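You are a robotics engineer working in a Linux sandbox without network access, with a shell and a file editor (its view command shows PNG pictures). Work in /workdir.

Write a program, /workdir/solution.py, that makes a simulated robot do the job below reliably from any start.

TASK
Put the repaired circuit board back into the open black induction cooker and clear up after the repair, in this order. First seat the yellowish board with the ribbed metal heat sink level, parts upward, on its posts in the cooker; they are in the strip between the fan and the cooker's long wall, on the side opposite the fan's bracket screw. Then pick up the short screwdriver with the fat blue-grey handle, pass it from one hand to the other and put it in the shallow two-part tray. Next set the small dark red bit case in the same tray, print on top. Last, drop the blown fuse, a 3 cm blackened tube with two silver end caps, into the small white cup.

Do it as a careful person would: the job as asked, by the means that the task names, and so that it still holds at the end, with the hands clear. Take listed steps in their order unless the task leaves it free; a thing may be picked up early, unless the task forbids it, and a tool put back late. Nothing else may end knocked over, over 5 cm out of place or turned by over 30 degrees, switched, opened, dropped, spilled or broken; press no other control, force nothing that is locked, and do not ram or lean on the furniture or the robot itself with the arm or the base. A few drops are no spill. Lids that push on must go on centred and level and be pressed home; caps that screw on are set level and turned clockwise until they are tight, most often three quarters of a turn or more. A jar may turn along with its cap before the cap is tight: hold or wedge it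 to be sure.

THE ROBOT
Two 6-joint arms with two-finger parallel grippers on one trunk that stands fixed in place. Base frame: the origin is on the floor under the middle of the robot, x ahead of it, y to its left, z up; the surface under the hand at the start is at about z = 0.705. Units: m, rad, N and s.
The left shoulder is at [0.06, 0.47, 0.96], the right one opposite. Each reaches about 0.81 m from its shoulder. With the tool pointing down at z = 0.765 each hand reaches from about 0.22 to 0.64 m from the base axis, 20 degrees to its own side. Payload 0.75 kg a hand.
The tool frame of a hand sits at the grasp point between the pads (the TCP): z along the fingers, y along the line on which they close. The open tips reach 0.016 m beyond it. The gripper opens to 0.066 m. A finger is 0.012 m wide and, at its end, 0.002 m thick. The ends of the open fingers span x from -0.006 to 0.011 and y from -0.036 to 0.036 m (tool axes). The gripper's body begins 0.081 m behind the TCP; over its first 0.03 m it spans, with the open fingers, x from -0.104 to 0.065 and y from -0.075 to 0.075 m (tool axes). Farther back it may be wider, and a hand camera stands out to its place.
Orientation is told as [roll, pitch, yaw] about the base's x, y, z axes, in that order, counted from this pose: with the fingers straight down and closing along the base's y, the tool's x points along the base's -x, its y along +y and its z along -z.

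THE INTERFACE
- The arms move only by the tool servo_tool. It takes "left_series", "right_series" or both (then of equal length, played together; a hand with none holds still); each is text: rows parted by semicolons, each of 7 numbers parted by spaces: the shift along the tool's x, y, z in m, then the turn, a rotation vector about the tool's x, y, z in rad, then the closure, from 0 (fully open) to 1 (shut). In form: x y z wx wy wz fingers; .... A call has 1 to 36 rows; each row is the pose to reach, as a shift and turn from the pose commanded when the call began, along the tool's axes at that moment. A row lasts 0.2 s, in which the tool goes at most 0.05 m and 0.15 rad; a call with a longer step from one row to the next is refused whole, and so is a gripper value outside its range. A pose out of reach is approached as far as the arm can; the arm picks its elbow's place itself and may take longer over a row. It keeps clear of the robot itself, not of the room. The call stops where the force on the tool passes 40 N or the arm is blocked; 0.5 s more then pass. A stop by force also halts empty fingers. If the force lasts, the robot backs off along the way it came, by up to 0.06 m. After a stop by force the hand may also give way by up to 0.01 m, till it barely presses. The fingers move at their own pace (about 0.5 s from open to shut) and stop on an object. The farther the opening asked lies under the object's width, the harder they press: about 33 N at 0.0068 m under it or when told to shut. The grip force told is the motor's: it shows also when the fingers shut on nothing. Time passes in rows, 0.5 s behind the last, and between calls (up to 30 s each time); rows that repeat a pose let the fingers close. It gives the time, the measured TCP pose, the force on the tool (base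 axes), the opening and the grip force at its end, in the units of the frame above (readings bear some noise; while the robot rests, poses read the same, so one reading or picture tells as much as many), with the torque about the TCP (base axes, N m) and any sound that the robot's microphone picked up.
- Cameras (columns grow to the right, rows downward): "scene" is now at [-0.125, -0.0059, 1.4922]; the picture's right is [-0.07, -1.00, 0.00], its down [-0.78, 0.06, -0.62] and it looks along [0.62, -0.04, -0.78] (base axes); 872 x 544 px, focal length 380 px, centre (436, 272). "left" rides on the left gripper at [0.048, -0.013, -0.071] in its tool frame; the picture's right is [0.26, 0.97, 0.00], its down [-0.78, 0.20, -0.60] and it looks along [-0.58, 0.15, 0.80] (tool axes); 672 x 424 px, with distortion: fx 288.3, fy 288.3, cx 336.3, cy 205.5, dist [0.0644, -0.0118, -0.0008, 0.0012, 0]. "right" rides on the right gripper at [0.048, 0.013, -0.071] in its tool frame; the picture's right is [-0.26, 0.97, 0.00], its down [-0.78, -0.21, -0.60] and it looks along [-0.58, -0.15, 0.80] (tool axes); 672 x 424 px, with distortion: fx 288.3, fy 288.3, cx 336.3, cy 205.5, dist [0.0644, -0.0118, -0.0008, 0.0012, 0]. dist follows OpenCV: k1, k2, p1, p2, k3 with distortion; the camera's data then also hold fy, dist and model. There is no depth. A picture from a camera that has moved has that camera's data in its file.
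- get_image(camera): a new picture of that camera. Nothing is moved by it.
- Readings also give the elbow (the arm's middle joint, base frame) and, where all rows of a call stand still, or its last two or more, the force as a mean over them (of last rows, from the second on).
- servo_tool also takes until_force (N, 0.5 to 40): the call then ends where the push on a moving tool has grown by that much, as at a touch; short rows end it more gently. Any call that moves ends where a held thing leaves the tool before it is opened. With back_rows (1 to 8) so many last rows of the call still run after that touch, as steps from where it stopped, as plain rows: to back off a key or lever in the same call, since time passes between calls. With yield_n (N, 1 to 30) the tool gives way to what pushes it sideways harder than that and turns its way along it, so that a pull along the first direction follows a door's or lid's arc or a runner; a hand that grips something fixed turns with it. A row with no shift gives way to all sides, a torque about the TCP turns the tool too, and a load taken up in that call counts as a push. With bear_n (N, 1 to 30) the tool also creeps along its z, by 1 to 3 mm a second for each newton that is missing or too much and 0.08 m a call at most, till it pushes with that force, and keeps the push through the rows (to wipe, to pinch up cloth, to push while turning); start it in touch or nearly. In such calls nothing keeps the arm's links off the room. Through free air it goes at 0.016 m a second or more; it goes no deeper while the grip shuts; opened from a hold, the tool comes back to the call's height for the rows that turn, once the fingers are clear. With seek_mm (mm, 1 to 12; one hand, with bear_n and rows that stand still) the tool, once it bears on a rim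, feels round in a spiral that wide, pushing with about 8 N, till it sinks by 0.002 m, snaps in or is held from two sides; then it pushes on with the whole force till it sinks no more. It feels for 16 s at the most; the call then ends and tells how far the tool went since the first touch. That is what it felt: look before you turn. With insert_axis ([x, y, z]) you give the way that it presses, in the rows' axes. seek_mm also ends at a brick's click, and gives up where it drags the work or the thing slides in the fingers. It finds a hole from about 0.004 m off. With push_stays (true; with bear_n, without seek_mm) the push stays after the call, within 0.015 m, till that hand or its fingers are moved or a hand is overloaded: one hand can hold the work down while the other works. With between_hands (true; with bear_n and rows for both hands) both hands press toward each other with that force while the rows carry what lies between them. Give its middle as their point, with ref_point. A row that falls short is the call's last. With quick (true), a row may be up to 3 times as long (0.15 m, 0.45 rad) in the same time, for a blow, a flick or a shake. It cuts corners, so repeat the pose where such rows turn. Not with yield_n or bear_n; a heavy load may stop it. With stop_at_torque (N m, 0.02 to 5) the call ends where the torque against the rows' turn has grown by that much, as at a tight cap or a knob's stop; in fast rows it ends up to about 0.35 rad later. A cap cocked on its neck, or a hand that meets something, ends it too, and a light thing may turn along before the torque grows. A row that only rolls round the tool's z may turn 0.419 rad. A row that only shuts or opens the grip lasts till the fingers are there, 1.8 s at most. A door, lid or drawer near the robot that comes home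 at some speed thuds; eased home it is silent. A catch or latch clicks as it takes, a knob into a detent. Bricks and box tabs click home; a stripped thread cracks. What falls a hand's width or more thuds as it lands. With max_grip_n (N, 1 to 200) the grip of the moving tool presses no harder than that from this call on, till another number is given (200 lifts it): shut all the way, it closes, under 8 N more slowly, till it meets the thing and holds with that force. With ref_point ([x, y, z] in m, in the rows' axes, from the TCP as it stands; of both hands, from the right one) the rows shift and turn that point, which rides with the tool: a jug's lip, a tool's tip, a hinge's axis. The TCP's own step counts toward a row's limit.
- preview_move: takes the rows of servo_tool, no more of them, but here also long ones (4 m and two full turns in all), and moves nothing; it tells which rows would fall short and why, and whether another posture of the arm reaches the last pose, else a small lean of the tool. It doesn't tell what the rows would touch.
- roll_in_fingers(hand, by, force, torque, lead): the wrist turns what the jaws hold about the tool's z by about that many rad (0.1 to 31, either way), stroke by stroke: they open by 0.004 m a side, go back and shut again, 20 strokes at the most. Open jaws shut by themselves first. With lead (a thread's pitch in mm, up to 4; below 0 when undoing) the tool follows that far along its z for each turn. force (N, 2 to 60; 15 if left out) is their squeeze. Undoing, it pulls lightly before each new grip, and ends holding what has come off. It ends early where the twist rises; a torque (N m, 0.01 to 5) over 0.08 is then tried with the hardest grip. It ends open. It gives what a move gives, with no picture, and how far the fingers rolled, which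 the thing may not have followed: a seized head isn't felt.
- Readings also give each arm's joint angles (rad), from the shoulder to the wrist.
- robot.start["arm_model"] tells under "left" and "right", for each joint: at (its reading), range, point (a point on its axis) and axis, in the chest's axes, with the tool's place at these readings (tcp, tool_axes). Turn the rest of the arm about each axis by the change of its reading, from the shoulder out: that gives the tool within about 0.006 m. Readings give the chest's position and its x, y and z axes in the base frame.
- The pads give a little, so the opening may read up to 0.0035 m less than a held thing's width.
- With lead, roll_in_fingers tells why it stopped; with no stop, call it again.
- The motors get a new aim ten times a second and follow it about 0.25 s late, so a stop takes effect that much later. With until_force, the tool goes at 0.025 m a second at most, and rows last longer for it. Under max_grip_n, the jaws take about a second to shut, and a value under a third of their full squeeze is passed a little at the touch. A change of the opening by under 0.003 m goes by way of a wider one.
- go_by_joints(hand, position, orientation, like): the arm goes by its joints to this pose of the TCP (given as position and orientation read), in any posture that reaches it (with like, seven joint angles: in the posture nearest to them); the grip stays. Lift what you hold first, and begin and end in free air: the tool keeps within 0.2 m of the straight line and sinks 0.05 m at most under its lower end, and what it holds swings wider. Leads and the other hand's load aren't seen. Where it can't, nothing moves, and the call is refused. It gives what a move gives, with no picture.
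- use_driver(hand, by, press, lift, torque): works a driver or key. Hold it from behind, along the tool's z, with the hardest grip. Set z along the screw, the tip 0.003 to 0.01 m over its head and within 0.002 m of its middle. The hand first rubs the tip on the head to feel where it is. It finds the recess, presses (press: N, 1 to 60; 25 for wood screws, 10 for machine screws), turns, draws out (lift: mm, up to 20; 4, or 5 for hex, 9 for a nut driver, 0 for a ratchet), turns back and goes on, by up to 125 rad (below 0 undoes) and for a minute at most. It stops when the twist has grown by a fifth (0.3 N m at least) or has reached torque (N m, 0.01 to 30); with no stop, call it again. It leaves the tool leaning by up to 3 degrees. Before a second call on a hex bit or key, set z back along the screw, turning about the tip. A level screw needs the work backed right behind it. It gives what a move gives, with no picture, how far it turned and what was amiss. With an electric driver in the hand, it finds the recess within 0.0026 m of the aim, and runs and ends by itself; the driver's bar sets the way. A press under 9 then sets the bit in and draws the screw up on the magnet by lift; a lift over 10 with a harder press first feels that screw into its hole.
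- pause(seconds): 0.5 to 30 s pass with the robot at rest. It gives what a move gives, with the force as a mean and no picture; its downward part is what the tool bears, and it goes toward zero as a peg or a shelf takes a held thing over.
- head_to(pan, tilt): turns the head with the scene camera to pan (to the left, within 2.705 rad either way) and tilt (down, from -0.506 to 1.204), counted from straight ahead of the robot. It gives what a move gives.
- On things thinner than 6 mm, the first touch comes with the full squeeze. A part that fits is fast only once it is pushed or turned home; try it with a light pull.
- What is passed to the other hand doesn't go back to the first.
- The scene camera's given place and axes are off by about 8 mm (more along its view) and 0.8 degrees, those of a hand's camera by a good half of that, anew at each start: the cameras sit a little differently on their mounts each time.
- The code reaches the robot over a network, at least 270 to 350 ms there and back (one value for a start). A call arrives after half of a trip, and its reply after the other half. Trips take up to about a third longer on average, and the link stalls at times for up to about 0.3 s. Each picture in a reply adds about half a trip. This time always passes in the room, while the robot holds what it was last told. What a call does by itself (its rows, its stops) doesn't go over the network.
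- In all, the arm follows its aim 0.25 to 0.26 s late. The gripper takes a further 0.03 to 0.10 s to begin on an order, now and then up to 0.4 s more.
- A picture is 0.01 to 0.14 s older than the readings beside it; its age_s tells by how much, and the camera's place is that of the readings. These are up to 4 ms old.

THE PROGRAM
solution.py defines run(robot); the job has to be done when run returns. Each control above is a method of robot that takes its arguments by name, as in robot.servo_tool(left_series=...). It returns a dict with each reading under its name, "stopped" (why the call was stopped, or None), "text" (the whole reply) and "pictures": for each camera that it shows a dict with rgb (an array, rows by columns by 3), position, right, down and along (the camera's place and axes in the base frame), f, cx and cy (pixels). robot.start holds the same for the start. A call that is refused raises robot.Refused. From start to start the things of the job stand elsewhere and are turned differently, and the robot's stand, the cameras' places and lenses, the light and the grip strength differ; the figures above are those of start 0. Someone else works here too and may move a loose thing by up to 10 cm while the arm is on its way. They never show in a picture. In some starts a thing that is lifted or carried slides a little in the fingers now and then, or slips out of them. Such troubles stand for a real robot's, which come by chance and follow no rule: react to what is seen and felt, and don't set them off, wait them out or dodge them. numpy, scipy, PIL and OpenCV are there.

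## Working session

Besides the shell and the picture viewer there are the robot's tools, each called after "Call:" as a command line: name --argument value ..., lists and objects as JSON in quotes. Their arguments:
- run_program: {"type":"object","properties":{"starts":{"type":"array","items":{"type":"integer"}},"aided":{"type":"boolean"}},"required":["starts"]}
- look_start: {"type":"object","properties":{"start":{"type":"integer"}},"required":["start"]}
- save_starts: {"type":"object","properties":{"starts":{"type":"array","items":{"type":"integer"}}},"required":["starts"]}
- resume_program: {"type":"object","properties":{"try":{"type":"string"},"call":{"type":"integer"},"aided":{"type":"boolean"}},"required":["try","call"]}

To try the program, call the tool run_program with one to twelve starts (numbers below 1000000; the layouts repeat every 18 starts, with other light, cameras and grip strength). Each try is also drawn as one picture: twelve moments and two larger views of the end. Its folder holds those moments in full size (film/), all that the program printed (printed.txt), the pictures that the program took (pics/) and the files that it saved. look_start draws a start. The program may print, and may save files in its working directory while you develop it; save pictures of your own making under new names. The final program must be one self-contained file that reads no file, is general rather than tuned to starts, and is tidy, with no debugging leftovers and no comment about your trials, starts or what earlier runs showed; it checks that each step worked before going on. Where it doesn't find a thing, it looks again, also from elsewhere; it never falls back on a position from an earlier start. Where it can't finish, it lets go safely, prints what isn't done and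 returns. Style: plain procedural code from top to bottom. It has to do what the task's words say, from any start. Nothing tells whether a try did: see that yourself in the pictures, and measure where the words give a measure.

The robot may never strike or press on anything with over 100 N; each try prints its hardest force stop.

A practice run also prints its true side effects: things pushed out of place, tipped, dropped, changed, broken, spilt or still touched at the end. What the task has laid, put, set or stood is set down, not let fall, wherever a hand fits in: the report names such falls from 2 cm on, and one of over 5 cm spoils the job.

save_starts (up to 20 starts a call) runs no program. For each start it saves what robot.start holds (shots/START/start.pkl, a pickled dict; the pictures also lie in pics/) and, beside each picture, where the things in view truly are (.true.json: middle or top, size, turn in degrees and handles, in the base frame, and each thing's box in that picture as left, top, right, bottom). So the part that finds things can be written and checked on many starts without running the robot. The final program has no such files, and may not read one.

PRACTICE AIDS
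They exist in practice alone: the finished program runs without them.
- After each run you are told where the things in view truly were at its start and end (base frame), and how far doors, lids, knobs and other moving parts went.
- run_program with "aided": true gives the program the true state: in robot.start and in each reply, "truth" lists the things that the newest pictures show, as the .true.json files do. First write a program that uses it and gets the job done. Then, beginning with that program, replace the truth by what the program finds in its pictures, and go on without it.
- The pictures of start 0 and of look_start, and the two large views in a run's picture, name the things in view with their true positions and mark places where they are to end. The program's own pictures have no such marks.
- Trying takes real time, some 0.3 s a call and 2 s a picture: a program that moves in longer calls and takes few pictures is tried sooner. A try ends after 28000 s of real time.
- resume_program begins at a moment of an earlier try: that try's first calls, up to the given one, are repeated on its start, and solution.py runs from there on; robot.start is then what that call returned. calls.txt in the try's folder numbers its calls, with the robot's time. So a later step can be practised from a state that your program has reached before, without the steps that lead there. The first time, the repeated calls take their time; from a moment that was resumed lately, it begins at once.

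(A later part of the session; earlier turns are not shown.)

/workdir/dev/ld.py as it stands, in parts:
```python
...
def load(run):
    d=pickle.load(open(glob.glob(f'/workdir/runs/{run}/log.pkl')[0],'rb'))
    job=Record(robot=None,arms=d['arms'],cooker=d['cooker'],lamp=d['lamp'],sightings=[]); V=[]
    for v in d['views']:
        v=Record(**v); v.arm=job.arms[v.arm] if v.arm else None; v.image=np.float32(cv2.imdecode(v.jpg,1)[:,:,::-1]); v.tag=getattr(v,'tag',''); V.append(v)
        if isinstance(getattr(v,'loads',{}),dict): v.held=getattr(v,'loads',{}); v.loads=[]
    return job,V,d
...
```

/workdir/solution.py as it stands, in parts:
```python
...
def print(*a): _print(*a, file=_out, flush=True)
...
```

```bash
cd /workdir; ls; ls dev | head -80; timeout 100 python dev/rep.py 026 | grep -v '^ *$' | grep -v 'film capacitor' | head -150
```

```text
dev
pics
runs
shots
solution.py
src
src_old
start0
L.pkl
a1.py
a2.py
a3.py
a4.py
a5.py
a6.py
b1.py
base.py
c1.py
c2.py
c3.py
c4.py
c5.py
c6.py
cal_start0.pkl
cal_start29.pkl
cal_start4.pkl
cal_start49.pkl
cal_start8.pkl
d1.txt
d2.txt
dry.py
e1.py
e10.py
e2.py
e3.py
e4.py
e5.py
e6.py
e7.py
e8.py
e9.py
ed.py
exp1.py
exp2.py
f1.py
f2.py
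f3.py
f4.py
f5.py
f6.py
f7.py
f8.py
f9.py
fault.py
feat.pkl
ff.py
fits.pkl
full.py
g0.py
g1.py
g2.py
g3.py
g4.py
g5.py
g6.py
g7.py
h1.py
hook.py
l1.py
l2.py
ld.py
m0.png
m1.png
m1.py
m2.py
m3.py
map0.pkl
map1.pkl
mk.sh
mont.py
names.py
p1.py
p2.py
p3.py
plan1.py
plan2.py
pnp.py
pnp_start0.pkl
### 130 L4 
   | | bo:75 c63 Hr26.5 bo:77 | tr:79 sc:51 c44 Hl16.6 Hr19.3 (held@29 3.9 1.6 2.2) c61 sc:63 | bi:73 tr:63 c65 Hr29.0 c33 bi:73 | cu:56 fu:67 c54 Hl5.1 
   c53 cu:61 in |  t544
### 166 L4 
   | | bo:69 c61 Hr26.4 bo:73 | tr:73 sc:55 c47 Hl17.6 Hr19.4 c56 sc:44 | bi:66 tr:65 c59 Hr28.9 c36 bi:60 | cu:57 fu:72 c53 Hl5.0 c56 cu:63 in |  t552
### 220 L4 
   | | bo:72 c62 Hr26.6 bo:77 | tr:75 sc:52 c44 Hl17.2 Hr19.3 (held@29 4.3 2.3 4.3) c57 sc:62 | bi:69 tr:68 c62 Hr29.1 c41 bi:69 | cu:57 fu:63 c54 Hl4.9 c59 cu:61 in |  t534
### 292 L4 
   | | bo:72 c61 Hr26.7 bo:75 | tr:76 sc:52 c50 Hl17.4 Hr19.3 (held@29 -1.6 -3.1 4.9) c35 sc:31 sc:31 sc:44 | bi:71 tr:67 c65 Hr28.8 c28FAIL@41 tr:71 c40 bi:69 | cu:56 fu:68 c62 Hl5.1 c48 cu:58 in |  t636
### 76 L4 
   | | bo:75 c63 Hr26.7 (feel@20 0.57: -0.0 -0.9 -1.7|-3.1) bo:75 | tr:81 sc:52 c46 Hl17.3 Hr18.9 c54 sc:33 sc+:56 | bi:75 tr:63 c74 Hr29.2 c36 bi:77 | cu:57 fu:63 c60 Hl5.3 c55 cu:61 in |  t541
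### 94 L4 
   | | bo:72 c61 Hr26.9 bo:75 | tr:75 sc:58 c38 Hl17.7 Hr21.3 (held@29 5.3 -4.6 -1.0) c30FAIL@29 (held@30 6.2 -3.5 -3.3) (held@31 7.6 -3.9 -3.6) tr:80 (held@32 4.4 -2.0 -0.1) c32 sc:41 | bi:69 tr:60 c62 Hr28.8 c37 bi:64 | cu:58 fu:66 c51 Hl5.3 c56 
   !MOVED parts washing cup v48-49 [-0.002  0.003  0.   ] yaw 2 tilt 0
   cu:68 in |  t570
```

```bash
cd /workdir; cat dev/t4.py; echo ------; cat dev/rep.py; echo -----; cat dev/mk.sh; diff -r dev/src_024 src
```

```text
import pickle,glob,numpy as np
for f in sorted(glob.glob('/workdir/runs/01[3-8]_*/log.pkl')+glob.glob('/workdir/runs/02[23]_*/log.pkl')):
    s=int(f.split('start')[1].split('/')[0])
    if s%18 not in (4,1): continue
    exec(open('/workdir/src/a_base.py').read()) if 0 else None
    d=pickle.load(open(f,'rb')); c=[v['truth']['red tester lead']['centre'] for v in d['views'] if 'red tester lead' in v['truth']]
    if c: print(f.split('/')[3],'L%d'%(s%18),c[0],c[-1],'moved %.0f mm'%(1e3*np.linalg.norm(np.subtract(c[0],c[-1]))))
------
"""short report of dev.txt: only what is unusual"""
import sys,glob,re,os
for d in sorted(glob.glob('/workdir/runs/%s_*'%sys.argv[1])):
    s=int(d.split('start')[1]); print('###',s,'L%d'%(s%18), open(d+'/printed.txt').read()[:300].replace('\n',' | ') if os.path.exists(d+'/printed.txt') else '')
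    if not os.path.exists(d+'/dev.txt'): continue
    o=[]; last=None
    for l in open(d+'/dev.txt'):
        l=l.rstrip(); m=re.match(r' fit (.*) \[(\d+), (\d+)\] ([\d.]+).*(\[.*\])',l)
        if m:
            sc=float(m[4]); key=m[2]
            if key!=last or sc>0.4: o.append('%s%s:%.0f'%(m[1][:2],'' if key!=last else '+',sc*100))
            last=key; continue
        if l.startswith(' fit') or l.startswith(' cooker') or l.startswith(' place'): continue
        if l.startswith('=='): o.append('|'); continue
        m=re.match(r' confirm (.*) v(\d+) ([\d.]+)',l)
        if m: o.append('c%.0f%s'%(float(m[3])*100,'FAIL@'+m[2] if 'FAILED' in l else '')); continue
        m=re.match(r' hold (.) .* v(\d+) open ([\d.]+)',l)
        if m: o.append('H%s%s'%(m[1],m[3])); continue
        m=re.match(r'  held . (.*) v(\d+) true-mine \(tool\) (\S+) (\S+) (\S+)',l)
        if m:
            if max(abs(float(x)) for x in m.groups()[2:])>3.5: o.append('(held@%s %s %s %s)'%m.groups()[1:])
            continue
        m=re.match(r' feel v(\d+) ([\d.]+) \((\S+) (\S+) (\S+)\|(\S+)',l)
        if m:
            if max(abs(float(x)) for x in m.groups()[2:])>2.5 or float(m[2])<0.42: o.append('(feel@%s %s: %s %s %s|%s)'%m.groups())
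            continue
        if l.startswith(' contents'): o.append('in' if 'True' in l else 'empty'); continue
        if l.startswith('marks'): o.append(l[l.index(' t'):].split(' real')[0]); continue
        o.append('\n   !'+l.strip()[:150]+'\n  ')
    print('  ',' '.join(o))
-----
#!/bin/bash
cd /workdir; cat src/[a-y]_*.py dev/hook.py $1 > solution.py; python -c "import ast;ast.parse(open('/workdir/solution.py').read())"
diff -r dev/src_024/f_hold.py src/f_hold.py
139c139
< def case_grips(*alongs):
---
> def case_grips(along):
141c141
<             for lean, along, yaw in product(np.arange(5) * 0.12, alongs, [0, np.pi])]
---
>             for lean, yaw in product(np.arange(5) * 0.12, [0, np.pi])]
diff -r dev/src_024/g_steps.py src/g_steps.py
146a147,156
> def case_holds(job):
>     """Places along the case to take it by: the middle first, unless a finger would pinch the bright red lead there."""
>     def lead_at(along):
>         points = carry(job.last_seen[CASE.name] @ shift(along, 0, 0), box(range(-10, 11), range(-25, 26), [0]))
>         colours = np.concatenate([sample(view.image, project(view, points)[None])[0] for view in job.views])
>         return (colours[:, 0] - colours[:, 1] > 105).sum()
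> 
>     return sorted([0, -0.014, 0.014], key=lambda along: lead_at(along) + 50 * (along != 0))
> 
> 
154a165
>         choices = [case_grips(along) for along in case_holds(job)]
156c167
<         _, grip = tray_place(job, arm, CASE, *ranked_grips(job, arm, CASE, case_grips(0), case_grips(-0.012, 0.012)))
---
>         _, grip = tray_place(job, arm, CASE, *ranked_grips(job, arm, CASE, *choices))
```

```bash
cd /workdir; sed -i "s/02\[23\]_/02[236]_/" dev/t4.py; timeout 500 python dev/t4.py; ls runs | tail -30; ls runs/026_start292; cat runs/026_start292/dev.txt | cut -c1-200
```

```text
013_start130 L4 [0.477, -0.312, 0.73] [0.509, -0.289, 0.734] moved 40 mm
014_start145 L1 [0.426, -0.262, 0.734] [0.45, -0.249, 0.734] moved 27 mm
015_start163 L1 [0.426, -0.262, 0.734] [0.445, -0.251, 0.734] moved 22 mm
015_start166 L4 [0.477, -0.312, 0.73] [0.508, -0.294, 0.734] moved 36 mm
017_start181 L1 [0.426, -0.262, 0.734] [0.439, -0.255, 0.73] moved 15 mm
017_start184 L4 [0.477, -0.312, 0.73] [0.499, -0.295, 0.735] moved 28 mm
018_start202 L4 [0.477, -0.312, 0.73] [0.476, -0.314, 0.729] moved 2 mm
022_start217 L1 [0.426, -0.262, 0.734] [0.45, -0.249, 0.735] moved 27 mm
022_start220 L4 [0.477, -0.312, 0.73] [0.477, -0.313, 0.73] moved 1 mm
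022_start238 L4 [0.477, -0.312, 0.73] [0.476, -0.313, 0.729] moved 2 mm
022_start256 L4 [0.477, -0.312, 0.73] [0.489, -0.305, 0.73] moved 14 mm
023_start235 L1 [0.426, -0.262, 0.734] [0.444, -0.253, 0.734] moved 20 mm
023_start274 L4 [0.477, -0.312, 0.73] [0.481, -0.313, 0.729] moved 4 mm
023_start292 L4 [0.477, -0.312, 0.73] [0.516, -0.291, 0.734] moved 44 mm
026_start130 L4 [0.477, -0.312, 0.73] [0.488, -0.305, 0.73] moved 13 mm
026_start166 L4 [0.477, -0.312, 0.73] [0.487, -0.305, 0.73] moved 12 mm
026_start220 L4 [0.477, -0.312, 0.73] [0.487, -0.306, 0.73] moved 12 mm
026_start292 L4 [0.477, -0.312, 0.73] [0.476, -0.312, 0.729] moved 1 mm
026_start76 L4 [0.477, -0.312, 0.73] [0.476, -0.313, 0.729] moved 2 mm
026_start94 L4 [0.477, -0.312, 0.73] [0.481, -0.309, 0.729] moved 5 mm
023_start226
023_start234
023_start235
023_start240
023_start274
023_start292
024_start324
024_start325
024_start326
024_start327
024_start328
024_start329
024_start330
024_start331
024_start332
025_start333
025_start334
025_start335
025_start336
025_start337
025_start338
025_start339
025_start340
025_start341
026_start130
026_start166
026_start220
026_start292
026_start76
026_start94
calls.txt
dev.txt
film
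film.png
log.pkl
pics
printed.txt
solution.py
== get_bearings v0 t0 real 0s cpu 1
 cooker (8.3 -14.2 0.0|0.0 0.0 -0.2) lamp [-17.  -5.   1.]
== seat_board v15 t78 real 145s cpu 30
 fit board [15] 0.63 0.27 [-0.1 -0.1 0.3 -0 t0]
 fit board [16] 0.76 [-0.6 0.4 0.6 -1 t0]
 fit board [15, 16] 0.72 [-0.7 -0.1 1.5 -1 t0]
 confirm board v17 0.61 [-0.7 0.0 1.5 -1 t0] -> [-0.9 0.4 1.5 -0 t0] 
 hold r board v18 open 26.7 lean 0.65
  held r board v18 true-mine (tool) 0.7 -1.3 1.9 yaw -88/-88 tilt 1/0
 feel v18 0.59 (1.1 0.6 -0.9|-0.3 -0.5 -0.0)
  held r board v19 true-mine (tool) -0.1 0.3 1.0 yaw -88/-88 tilt 0/0
 feel v19 0.59 (-0.2 -0.0 0.2|-0.2 -0.1 -0.0)
  held r board v20 true-mine (tool) -0.0 0.1 0.4 yaw -88/-88 tilt 1/0
 feel v20 0.62 (0.2 0.1 0.5|0.9 -0.1 -0.1)
  held r board v21 true-mine (tool) 0.4 -0.3 0.8 yaw -88/-88 tilt 0/0
 feel v21 0.61 (-0.1 0.1 -0.5|-0.5 0.3 0.2)
 fit board [22] 0.75 0.31 [0.5 -0.4 0.5 -0 t0]
 fit board [23] 0.76 [0.0 0.5 0.6 -1 t0]
 fit board [22, 23] 0.75 [-0.1 -0.6 1.5 -1 t0]
 fit board [23] 0.27 0.26 [70.7 -31.8 2.6 -78 t0]
 fit board [22, 23] 0.25 [32.0 -73.1 46.3 -84 t0]
== stow_screwdriver v24 t196 real 382s cpu 70
 fit tray [0] 0.72 0.29 [-6.2 -1.6 0.7 1 t0]
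 fit tray [24] 0.75 [-1.8 -0.6 -0.3 0 t0]
 fit tray [25] 0.77 [-2.1 -0.8 -0.3 0 t0]
 fit tray [24, 25] 0.76 [-1.8 -0.7 -0.6 0 t0]
 place screwdriver 51 2 -2 yaw 70 roll -0.60 pitch 0.00 lean 0.00
 fit screwdriver [26] 0.54 0.36 [0.4 -0.1 -0.9 -2 t3]
 fit screwdriver [27] 0.49 [0.5 -0.6 -1.6 -1 t3]
 fit screwdriver [26, 27] 0.52 [0.3 0.2 -0.5 -1 t3]
 fit screwdriver [27] 0.29 0.22 [-0.9 29.4 0.6 -174 t3]
 fit screwdriver [26, 27] 0.29 [2.7 31.4 -0.2 174 t3]
 fit screwdriver [27] 0.23 0.22 [7.7 34.6 -1.3 100 t3]
 fit screwdriver [26, 27] 0.20 [-27.7 38.7 25.9 117 t3]
 confirm screwdriver v28 0.50 [0.3 0.2 -0.5 -1 t3] -> [0.1 -0.2 -0.5 -1 t3] 
 hold l screwdriver v29 open 17.4 lean 0.02
 hold r screwdriver v29 open 19.3 lean 1.15
 place screwdriver 51 2 -2 yaw 70 roll -0.60 pitch 0.00 lean 0.00
  held r screwdriver v29 true-mine (tool) -1.6 -3.1 4.9 yaw 65/67 tilt 167/34
 confirm tray v29 0.35 [-1.8 -0.7 -0.6 0 t0] -> [-2.9 -0.6 -0.6 0 t0] 
 fit screwdriver [30] 0.33 0.30 [-20.5 -25.1 10.3 -173 t177]
 fit screwdriver [31] 0.31 0.20 [-24.3 -36.1 10.5 178 t177]
 fit screwdriver [30, 31] 0.31 [-11.6 -30.6 -1.1 -177 t177]
 fit screwdriver [32] 0.32 0.30 [-21.8 -25.8 10.2 -172 t177]
 fit screwdriver [33] 0.34 0.31 [-25.1 -34.6 11.4 -178 t177]
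 fit screwdriver [32, 33] 0.31 [-7.7 -30.5 -2.0 -172 t177]
 fit screwdriver [34] 0.31 0.31 [-23.4 -20.9 10.0 -176 t177]
 fit screwdriver [35] 0.38 0.29 [-13.4 3.0 10.8 7 t177]
 fit screwdriver [34, 35] 0.44 [-2.1 -1.0 0.4 1 t177]
 fit screwdriver [35] 0.32 0.17 [-20.7 -28.2 11.2 -173 t177]
 fit screwdriver [34, 35] 0.30 [-15.5 -27.7 1.2 -176 t177]
== stow_case v36 t414 real 861s cpu 172
 fit bit case [0] 0.67 [-4.4 1.2 0.0 2 t0]
 fit bit case [36] 0.65 [-3.3 0.5 1.4 -0 t0]
 fit bit case [37] 0.67 [-2.4 0.1 2.4 0 t0]
 fit bit case [36, 37] 0.71 [-2.6 0.6 0.9 -0 t0]
 fit tray [38] 0.62 [-1.6 -0.4 -0.3 0 t0]
 fit tray [39] 0.70 [-2.0 -0.2 -0.3 -0 t0]
 fit tray [38, 39] 0.67 [-1.8 -0.3 -0.1 -0 t0]
 place bit case -37 0 -3 yaw -60 roll 0.00 pitch 0.00 lean 0.36
 confirm bit case v40 0.65 [-2.6 0.6 0.9 -0 t0] -> [-3.5 0.1 0.9 0 t0] 
 hold r bit case v41 open 28.8 lean 0.38
 place bit case -39 0 -3 yaw -60 roll 0.00 pitch 0.00 lean 0.36
  held r bit case v41 true-mine (tool) -2.9 1.2 1.6 yaw -63/-63 tilt 1/1
 confirm tray v41 0.28 [-1.8 -0.3 -0.1 -0 t0] -> [-1.8 -0.3 -0.1 -0 t0] FAILED
  held r bit case v42 true-mine (tool) -1.3 -2.6 0.4 yaw 54/54 tilt 19/18
 fit tray [42] 0.58 [-1.3 -0.1 -0.8 -0 t0]
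  held r bit case v43 true-mine (tool) 0.8 -1.6 0.9 yaw 89/89 tilt 16/15
 fit tray [43] 0.65 [-3.4 -0.1 -0.5 -0 t0]
 fit tray [42, 43] 0.71 [-1.4 -0.1 -0.8 -0 t0]
 place bit case -39 0 -3 yaw -60 roll 0.00 pitch 0.00 lean 0.36
  held r bit case v44 true-mine (tool) -2.4 1.9 1.6 yaw -63/-63 tilt 1/0
 confirm tray v44 0.40 [-1.4 -0.1 -0.8 -0 t0] -> [-2.5 -0.4 -0.8 0 t0] 
 fit bit case [45] 0.63 [-3.0 -0.5 2.0 1 t0]
 fit bit case [46] 0.69 [-2.7 -1.0 1.4 -0 t0]
 fit bit case [45, 46] 0.69 [-2.2 -0.2 0.5 0 t0]
== bin_fuse v47 t549 real 1146s cpu 220
 fit cup [0] 0.49 0.23 [-7.9 -5.1 -1.2 0 t0]
 fit cup [47] 0.55 0.14 [-0.6 -1.1 -0.0 -0 t0]
 fit cup [48] 0.60 [-0.5 -0.0 0.2 0 t0]
 fit cup [47, 48] 0.56 [-0.0 -1.0 -1.0 -0 t0]
 fit fuse [49] 0.56 0.31 [-0.4 -0.6 -0.4 -7 t17]
 fit fuse [50] 0.67 0.33 [0.2 -0.2 -0.7 -1 t17]
 fit fuse [49, 50] 0.68 [-0.1 -0.3 -1.0 -4 t17]
 fit fuse [50] 0.00 0.00 [37.2 135.8 -0.1 74 t17]
 fit fuse [49, 50] 0.11 0.10 [1.6 127.9 30.1 -76 t17]
 confirm fuse v51 0.62 [-0.1 -0.3 -1.0 -4 t17] -> [0.4 -0.3 -0.9 -3 t17] 
 hold l fuse v52 open 5.1 lean 0.02
  held l fuse v52 true-mine (tool) 0.4 1.1 -1.6 yaw -17/162 tilt 7/7
 confirm cup v52 0.48 [-0.0 -1.0 -1.0 -0 t0] -> [0.1 -0.7 -0.9 0 t0] 
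 fit cup [53] 0.58 0.22 [-0.6 -0.8 0.0 0 t0]
 fit cup [54] 0.62 [-0.3 -0.4 -0.0 -0 t0]
 fit cup [53, 54] 0.58 [-0.2 -0.7 -0.5 0 t0]
 contents v53 True
== clear_hands v55 t630 real 1283s cpu 243
marks 64400436543243735333473533342201 t636 real 1290s cpu 243
```

```bash
cd /workdir; cat src/g_steps.py src/h_run.py
```

```text
# ---------------------------------------------------------------- the steps
# A step returns True once it sees its thing in place. Otherwise it has one go at it, from where things stand.

# The board on its posts, in the cooker's frame, with the heat sink toward the fan's end.
SEAT = shift(0.0855, -0.072, -0.0184) @ turn(z=-np.pi / 2)
# It comes down this far off its seat, midway between the screw bosses at its two ends.
WAY_DOWN = shift(0.0018, 0, 0)
# Where the screwdriver can be held, along its axis.
BUTT, HANDLE, NECK, SHANK = -0.023, -0.018, 0.006, 0.023


def fell(job, thing):
    """Whether a thing got to its place by a fall; then it is taken up once more and set down."""
    fallen, job.fallen = job.fallen, None
    return fallen is thing


def board_grip(job, pose, seat):
    """An arm and a grip on the middle capacitor that serve both where the board is and on its posts."""
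    ways = []
    for lean, arm in product(np.arange(0.1, 0.8, 0.05), job.arms.values()):
        grip = shift(0.0276, -0.017, 0.012 + 0.005 * lean) @ grip_at(0, 0, lean, np.pi / 2)
        if workable(job, arm, pose @ grip) and workable(job, arm, seat @ grip):
            ways.append((lean + strain(arm, pose @ grip) + strain(arm, seat @ grip), arm, grip))
    if not ways:
        raise OutOfReach("the board is out of reach")
    return min(ways, key=lambda way: way[0])[1:]


def feel_board(job, arm):
    """Measure how the board lies in the hand, where it may have slid down or tipped."""
    take_reading(job, job.robot.pause(seconds=0.5))
    check_loads(job)
    views, hand, fits = [take_view(job, arm, of_load=True)], where(arm), []
    for sink, tip in product([0, 0.005], [0, -0.14, 0.14]):
        start = raised(hand @ turn(y=tip), -sink) @ arm.load.pose
        score, pose = judge(BOARD, views, start, [0.001, 0.003, 0.003, 0.01 + abs(tip) / 2, 0.015, 0.015], DARK)
        fits.append((score - 4 * sink - 0.8 * abs(step_to(hand @ arm.load.pose, pose)[3]), pose))
    score, pose = max(fits, key=lambda fit: fit[0])
    if score > LIKELY:
        arm.load.pose = inv(hand) @ pose


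def seat_board(job):
    arm = job.board_arm
    if not arm.load:
        pose = find(job, arm, BOARD)
        if not sum(calibrate(job, view) for view in job.views):
            get_bearings(job)
            pose = find(job, arm, BOARD)
        job.seated = (abs(step_to(job.cooker @ SEAT, pose)) < [0.005, 0.005, 0.003, 0.04, 0.025, 0.05]).all()
        if not fell(job, BOARD) and job.seated:
            return True
        arm, grip = board_grip(job, pose, job.cooker @ SEAT)
        job.board_arm = arm
        park(job, other(job, arm))
        pick(job, arm, BOARD, grip)
    seat, pose = job.cooker @ SEAT, where(arm) @ arm.load.pose
    carry_to(job, arm, raised(pose, max(seat[2, 3] + 0.05 - pose[2, 3], 0.01)), pace=0.01)
    for height, within in [(0.05, 0.003), (0.036, 0.0015), (0.02, 0.0012), (0.006, 0.0012)]:
        carry_to(job, arm, raised(seat @ WAY_DOWN, height), within=within, pace=0.008)
        feel_board(job, arm)
    touch_down(job, arm, raised(seat, -0.002) @ inv(arm.load.pose))
    let_go(job, arm)
    return False


def pick_screwdriver(job, arm, alongs, yaws):
    """At the cooker's end wall a cable may lie over its butt, so there it is first drawn forward."""
    choices = [[grip_at(along, 0.0075 - 0.008 * abs(roll), lean, yaw, roll)
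                for lean, yaw, roll in product(np.arange(-2, 4) * 0.15, yaws, np.arange(-3, 4) * 0.15)]
               for along in alongs]
    pick(job, arm, SCREWDRIVER, ranked_grips(job, arm, SCREWDRIVER, *choices)[0][0])
    butt = where(arm) @ arm.load.pose @ shift(-0.044, 0, 0)
    if 0.155 < carry(inv(job.cooker), butt[:3, 3])[1] < 0.19:
        for ahead in (0.004, 0.024):
            carry_to(job, arm, butt @ turn(y=-0.2) @ shift(0.044 + ahead, 0, 0), pace=0.006)
    lift(job, arm, 0.025)


def handover_pose(job, grip):
    """Where the screwdriver is passed on: the left hand's pose, and the right one's for this grip."""
    left, right = job.arms["left"], job.arms["right"]
    for z, yaw, ahead in product([0.81, 0.825, 0.85], [0.15, 0.35, -0.05, 0.55], [0, -0.04, 0.04]):
        pose = shift(max(job.cooker[0, 3] - 0.07, 0.37) + ahead, 0.02, z) @ turn(z=yaw)
        giver, taker = pose @ turn(x=-1.15) @ inv(left.load.pose), pose @ turn(x=1.15) @ grip
        if all(feasible(job, arm, hand @ shift(0, 0, -back), margin=0.03)
               for arm, hand in ((left, giver), (right, taker)) for back in (0, 0.08)):
            return giver, taker
    raise OutOfReach("the hands cannot meet")


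def hand_over(job, place, grip):
    """Pass the screwdriver to the right hand, which takes it by this grip to lay it at this place in the tray."""
    left, right = job.arms["left"], job.arms["right"]
    giver, taker = handover_pose(job, grip)
    set_fingers(job, right, 0.045)
    travel(job, right, taker @ shift(0, 0, -0.09))
    travel(job, left, giver, within=0.004)
    taker = where(left) @ left.load.pose @ turn(x=2.3) @ grip
    try:
        move(job, right, taker @ shift(0, 0, -0.04), within=0.004, pace=0.012)
        move(job, right, taker, within=0.0015, pace=0.01)
        take_hold(job, right, SCREWDRIVER, grip, job.last_seen[TRAY.name] @ place @ grip)
    except Setback:
        set_fingers(job, right, 0.045)
        move(job, right, taker @ shift(0, 0, -0.09), within=0.02)
        if left.load:
            put_back(job, left)
        raise
    job.passed, left.load = True, None
    set_fingers(job, left, 0.036)
    move(job, left, where(left) @ shift(0, 0, -0.09), within=0.02, pace=0.015)


def stow_screwdriver(job):
    left, right = job.arms["left"], job.arms["right"]
    if not job.passed:
        if not left.load:
            survey_tray(job, right)
            job.plan = tray_place(job, right, SCREWDRIVER, [grip_at(BUTT, 0.009, 0.15 * k) for k in range(4)])
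            find(job, left, SCREWDRIVER)
            pick_screwdriver(job, left, [NECK, SHANK], [0])
        hand_over(job, *job.plan)
    elif not right.load:
        find(job, right, SCREWDRIVER)
        if not fell(job, SCREWDRIVER) and rests_in_tray(job, SCREWDRIVER):
            return True
        survey_tray(job, right, but=SCREWDRIVER)
        pick_screwdriver(job, right, [HANDLE, NECK, SHANK], [0, np.pi])
    lay_in_tray(job, right)
    return False


def shows_print(job):
    """Whether the last views of the case show pale letters along the middle of its top."""
    points = carry(job.last_seen[CASE.name], box(np.arange(-15, 15, 0.5), np.arange(-4, 4, 0.5), [0]))
    for view in job.views:
        greens = sample(np.log(view.image[..., 1] + 18), project(view, points)[None])[0][visible(view, points)]
        if len(greens) > 300 and np.percentile(greens, 90) - np.percentile(greens, 25) > 0.25:
            return True
    return False


def case_holds(job):
    """Places along the case to take it by: the middle first, unless a finger would pinch the bright red lead there."""
    def lead_at(along):
        points = carry(job.last_seen[CASE.name] @ shift(along, 0, 0), box(range(-10, 11), range(-25, 26), [0]))
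        colours = np.concatenate([sample(view.image, project(view, points)[None])[0] for view in job.views])
        return (colours[:, 0] - colours[:, 1] > 105).sum()

    return sorted([0, -0.014, 0.014], key=lambda along: lead_at(along) + 50 * (along != 0))


def stow_case(job):
    arm = job.arms["right"]
    if not arm.load:
        find(job, arm, CASE)
        if not fell(job, CASE) and rests_in_tray(job, CASE):
            if not shows_print(job):
                raise Trouble("the case lies in the tray, but its print does not show")
            return True
        choices = [case_grips(along) for along in case_holds(job)]
        survey_tray(job, arm, but=CASE)
        _, grip = tray_place(job, arm, CASE, *ranked_grips(job, arm, CASE, *choices))
        pick(job, arm, CASE, grip)
        lift(job, arm, 0.014)
    lay_in_tray(job, arm)
    return False


def cup_pose(job, arm):
    """A hand pose that holds the fuse level with the cup's rim, with fuse and fingers both clear of it."""
    middle, ways = job.last_seen[CUP.name][:3, 3], []
    for yaw, forward, sideways in product(np.arange(-6, 3) * 0.3, np.arange(9) * 0.1, [0, 0.15, 0.3]):
        axes = hand_axes(yaw * arm.side, forward, sideways * arm.side)
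        pose = placed(axes, middle - carry(axes, arm.load.pose[:3, 3]) * [0.4, 0.4, 1])
        if workable(job, arm, pose):
            ways.append((forward**2 + 2 * sideways**2 + strain(arm, raised(pose, 0.03)) + 0.03 * abs(yaw + 1)
                         + 20 * max(0.035 - hand_gap(job, pose), 0), pose))
    if not ways:
        raise OutOfReach("the cup is out of reach")
    return min(ways, key=lambda way: way[0])[1]


def shows_contents(view, cup):
    """Whether a view shows sharp edges on the middle of the cup's floor, which has only soft shadows when empty."""
    mouth = plane_grid(shift(*cup), 0.03, CELL / 2)
    floor = mouth + (mouth - view.pose[:3, 3]) * 0.047 / (view.pose[2, 3] - cup[2])
    seen = (norm(mouth - cup, axis=2) < 0.024) & (norm((floor - cup)[..., :2], axis=2) < 0.016) & visible(view, mouth)
    shades = np.log(sample(view.image, project(view, mouth)).mean(2) + 18)
    edges = abs(cv2.GaussianBlur(shades, (0, 0), 1) - cv2.GaussianBlur(shades, (0, 0), 2))
    return (edges[seen] > 0.033).sum() > 20


def fuse_in_cup(job, arm):
    """Look for the fuse on the cup's floor in the last views, and if need be from straight above."""
    cup = job.last_seen[CUP.name][:3, 3]
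    return (any(shows_contents(view, cup) for view in job.views)
            or shows_contents(look_at(job, arm, cup, 0.17, -2.6 * arm.side, steep=True), cup))


def bin_fuse(job):
    arm = job.arms["left"]
    if not arm.load:
        find(job, arm, CUP)
        if FUSE.name in job.last_seen and fuse_in_cup(job, arm):
            return True
        slope = find(job, arm, FUSE)[2, 0]
        choices = [[grip_at(along, 0.004, lean, yaw, roll)
                    for lean, yaw, roll in product(np.arange(-2, 4) * 0.15, [0, np.pi], [0, -0.25, 0.25])]
                   for along in (0.006 * np.sign(slope) if abs(slope) > 0.12 else 0, 0.012, -0.012)]
        pick(job, arm, FUSE, ranked_grips(job, arm, FUSE, *choices)[0][0])
        lift(job, arm, 0.018)
    travel(job, arm, over(cup_pose(job, arm)), within=0.006)
    if confirm(job, arm, CUP):
        goal = cup_pose(job, arm)
        move(job, arm, raised(goal, 0.022), within=0.004, pace=0.012)
        move(job, arm, goal, within=0.004, pace=0.008)
        let_go(job, arm)
    else:
        find(job, arm, CUP)
    return False


# ---------------------------------------------------------------- the job

STEPS = [(seat_board, "seating the board"), (stow_screwdriver, "passing the screwdriver into the tray"),
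         (stow_case, "setting the bit case in the tray"), (bin_fuse, "dropping the fuse into the cup")]


def draw_back(job):
    """Take empty hands away from whatever they were at."""
    for arm in job.arms.values():
        if not arm.load and tip_gap(job, arm, where(arm)) < 0.015:
            let_go(job, arm)


def clear_hands(job):
    """Set down what the hands still hold, and take them away from the bench."""
    draw_back(job)
    for arm in job.arms.values():
        if arm.load:
            put_back(job, arm)
        park(job, arm)
    return True


def see_through(job, step, name):
    """Repeat a step until it finds its work done. Returns whether it did."""
    for _ in range(8):
        try:
            reason = "it would not stay in place"
            draw_back(job)
            if step(job):
                return True
        except Setback as setback:
            reason = setback
            print(f"A setback in {name}: {setback}.")
        except (Trouble, job.robot.Refused) as trouble:
            reason = trouble
            break
    print(f"Not done: {name}, because {reason}.")
    return False


def run(robot):
    job = set_up(robot)
    job.board_arm = job.arms["right"]
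    if see_through(job, get_bearings, "getting the bearings"):
        for step, name in STEPS:
            if not see_through(job, step, name):
                see_through(job, clear_hands, "letting go")
    else:
        print("Not done:", ", ".join(name for _, name in STEPS) + ".")
    see_through(job, clear_hands, "clearing the hands")
```

```bash
cd /workdir; tail -12 runs/026_start220/dev.txt | cut -c1-200; timeout 200 python - <<'E'
import pickle
d=pickle.load(open('/workdir/runs/026_start220/log.pkl','rb'))
for i,v in list(enumerate(d['views']))[-6:]:
    print(i,{k:x.get('centre') or x.get('top') for k,x in v['truth'].items() if 'fuse' in k or 'cup' in k})
E
cat src/[a-y]_*.py > solution.py; python dev/names.py solution.py; wc solution.py; cp solution.py dev/solution_027.py; mkdir -p dev/src_027; cp src/*.py dev/src_027/; cat dev/m3.py
```

```text
 fit fuse [43] 0.58 [0.9 -0.2 -0.8 -1 t17]
 fit fuse [42, 43] 0.63 [1.0 0.3 0.4 -1 t17]
 confirm fuse v44 0.54 [1.0 0.3 0.4 -1 t17] -> [0.6 0.7 0.5 -1 t17] 
 hold l fuse v45 open 4.9 lean 0.03
  held l fuse v45 true-mine (tool) 0.4 0.2 0.2 yaw -17/163 tilt 8/7
 confirm cup v45 0.59 [-0.2 -0.3 0.2 0 t0] -> [-0.2 -0.3 0.2 -0 t0] 
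 fit cup [46] 0.60 0.21 [-0.9 -0.7 0.5 0 t0]
 fit cup [47] 0.64 [-0.7 0.0 0.7 0 t0]
 fit cup [46, 47] 0.61 [-0.4 -0.7 -0.2 0 t0]
 contents v46 True
== clear_hands v48 t528 real 1149s cpu 191
marks 65400346443233735002474522242203 t534 real 1158s cpu 191
43 {'blackened fuse': [0.43, 0.139, 0.715], 'parts washing cup': [0.64, 0.19, 0.73]}
44 {'blackened fuse': [0.43, 0.139, 0.715], 'parts washing cup': [0.64, 0.19, 0.73]}
45 {'blackened fuse': [0.621, 0.196, 0.796], 'parts washing cup': [0.64, 0.19, 0.73]}
46 {'blackened fuse': [0.634, 0.194, 0.712], 'parts washing cup': [0.639, 0.192, 0.73]}
47 {'parts washing cup': [0.639, 0.192, 0.73]}
48 {'parts washing cup': [0.639, 0.192, 0.73]}
unused: ['_']
long lines: []
 1535  9215 71310 solution.py
import glob,cv2,numpy as np,json
T=[]
for d in sorted(glob.glob('/workdir/runs/02[45]_*')):
    f=sorted(glob.glob(d+'/pics/*_right.png'))[-2]
    im=cv2.resize(cv2.imread(f)[0:270,130:530],None,fx=0.68,fy=0.68,interpolation=cv2.INTER_AREA)
    cv2.putText(im,d[-3:],(3,14),0,0.5,(0,255,255),2); T.append(im)
cv2.imwrite('/workdir/dev/v.png',np.vstack([np.hstack(T[i:i+6]) for i in range(0,18,6)]))
```

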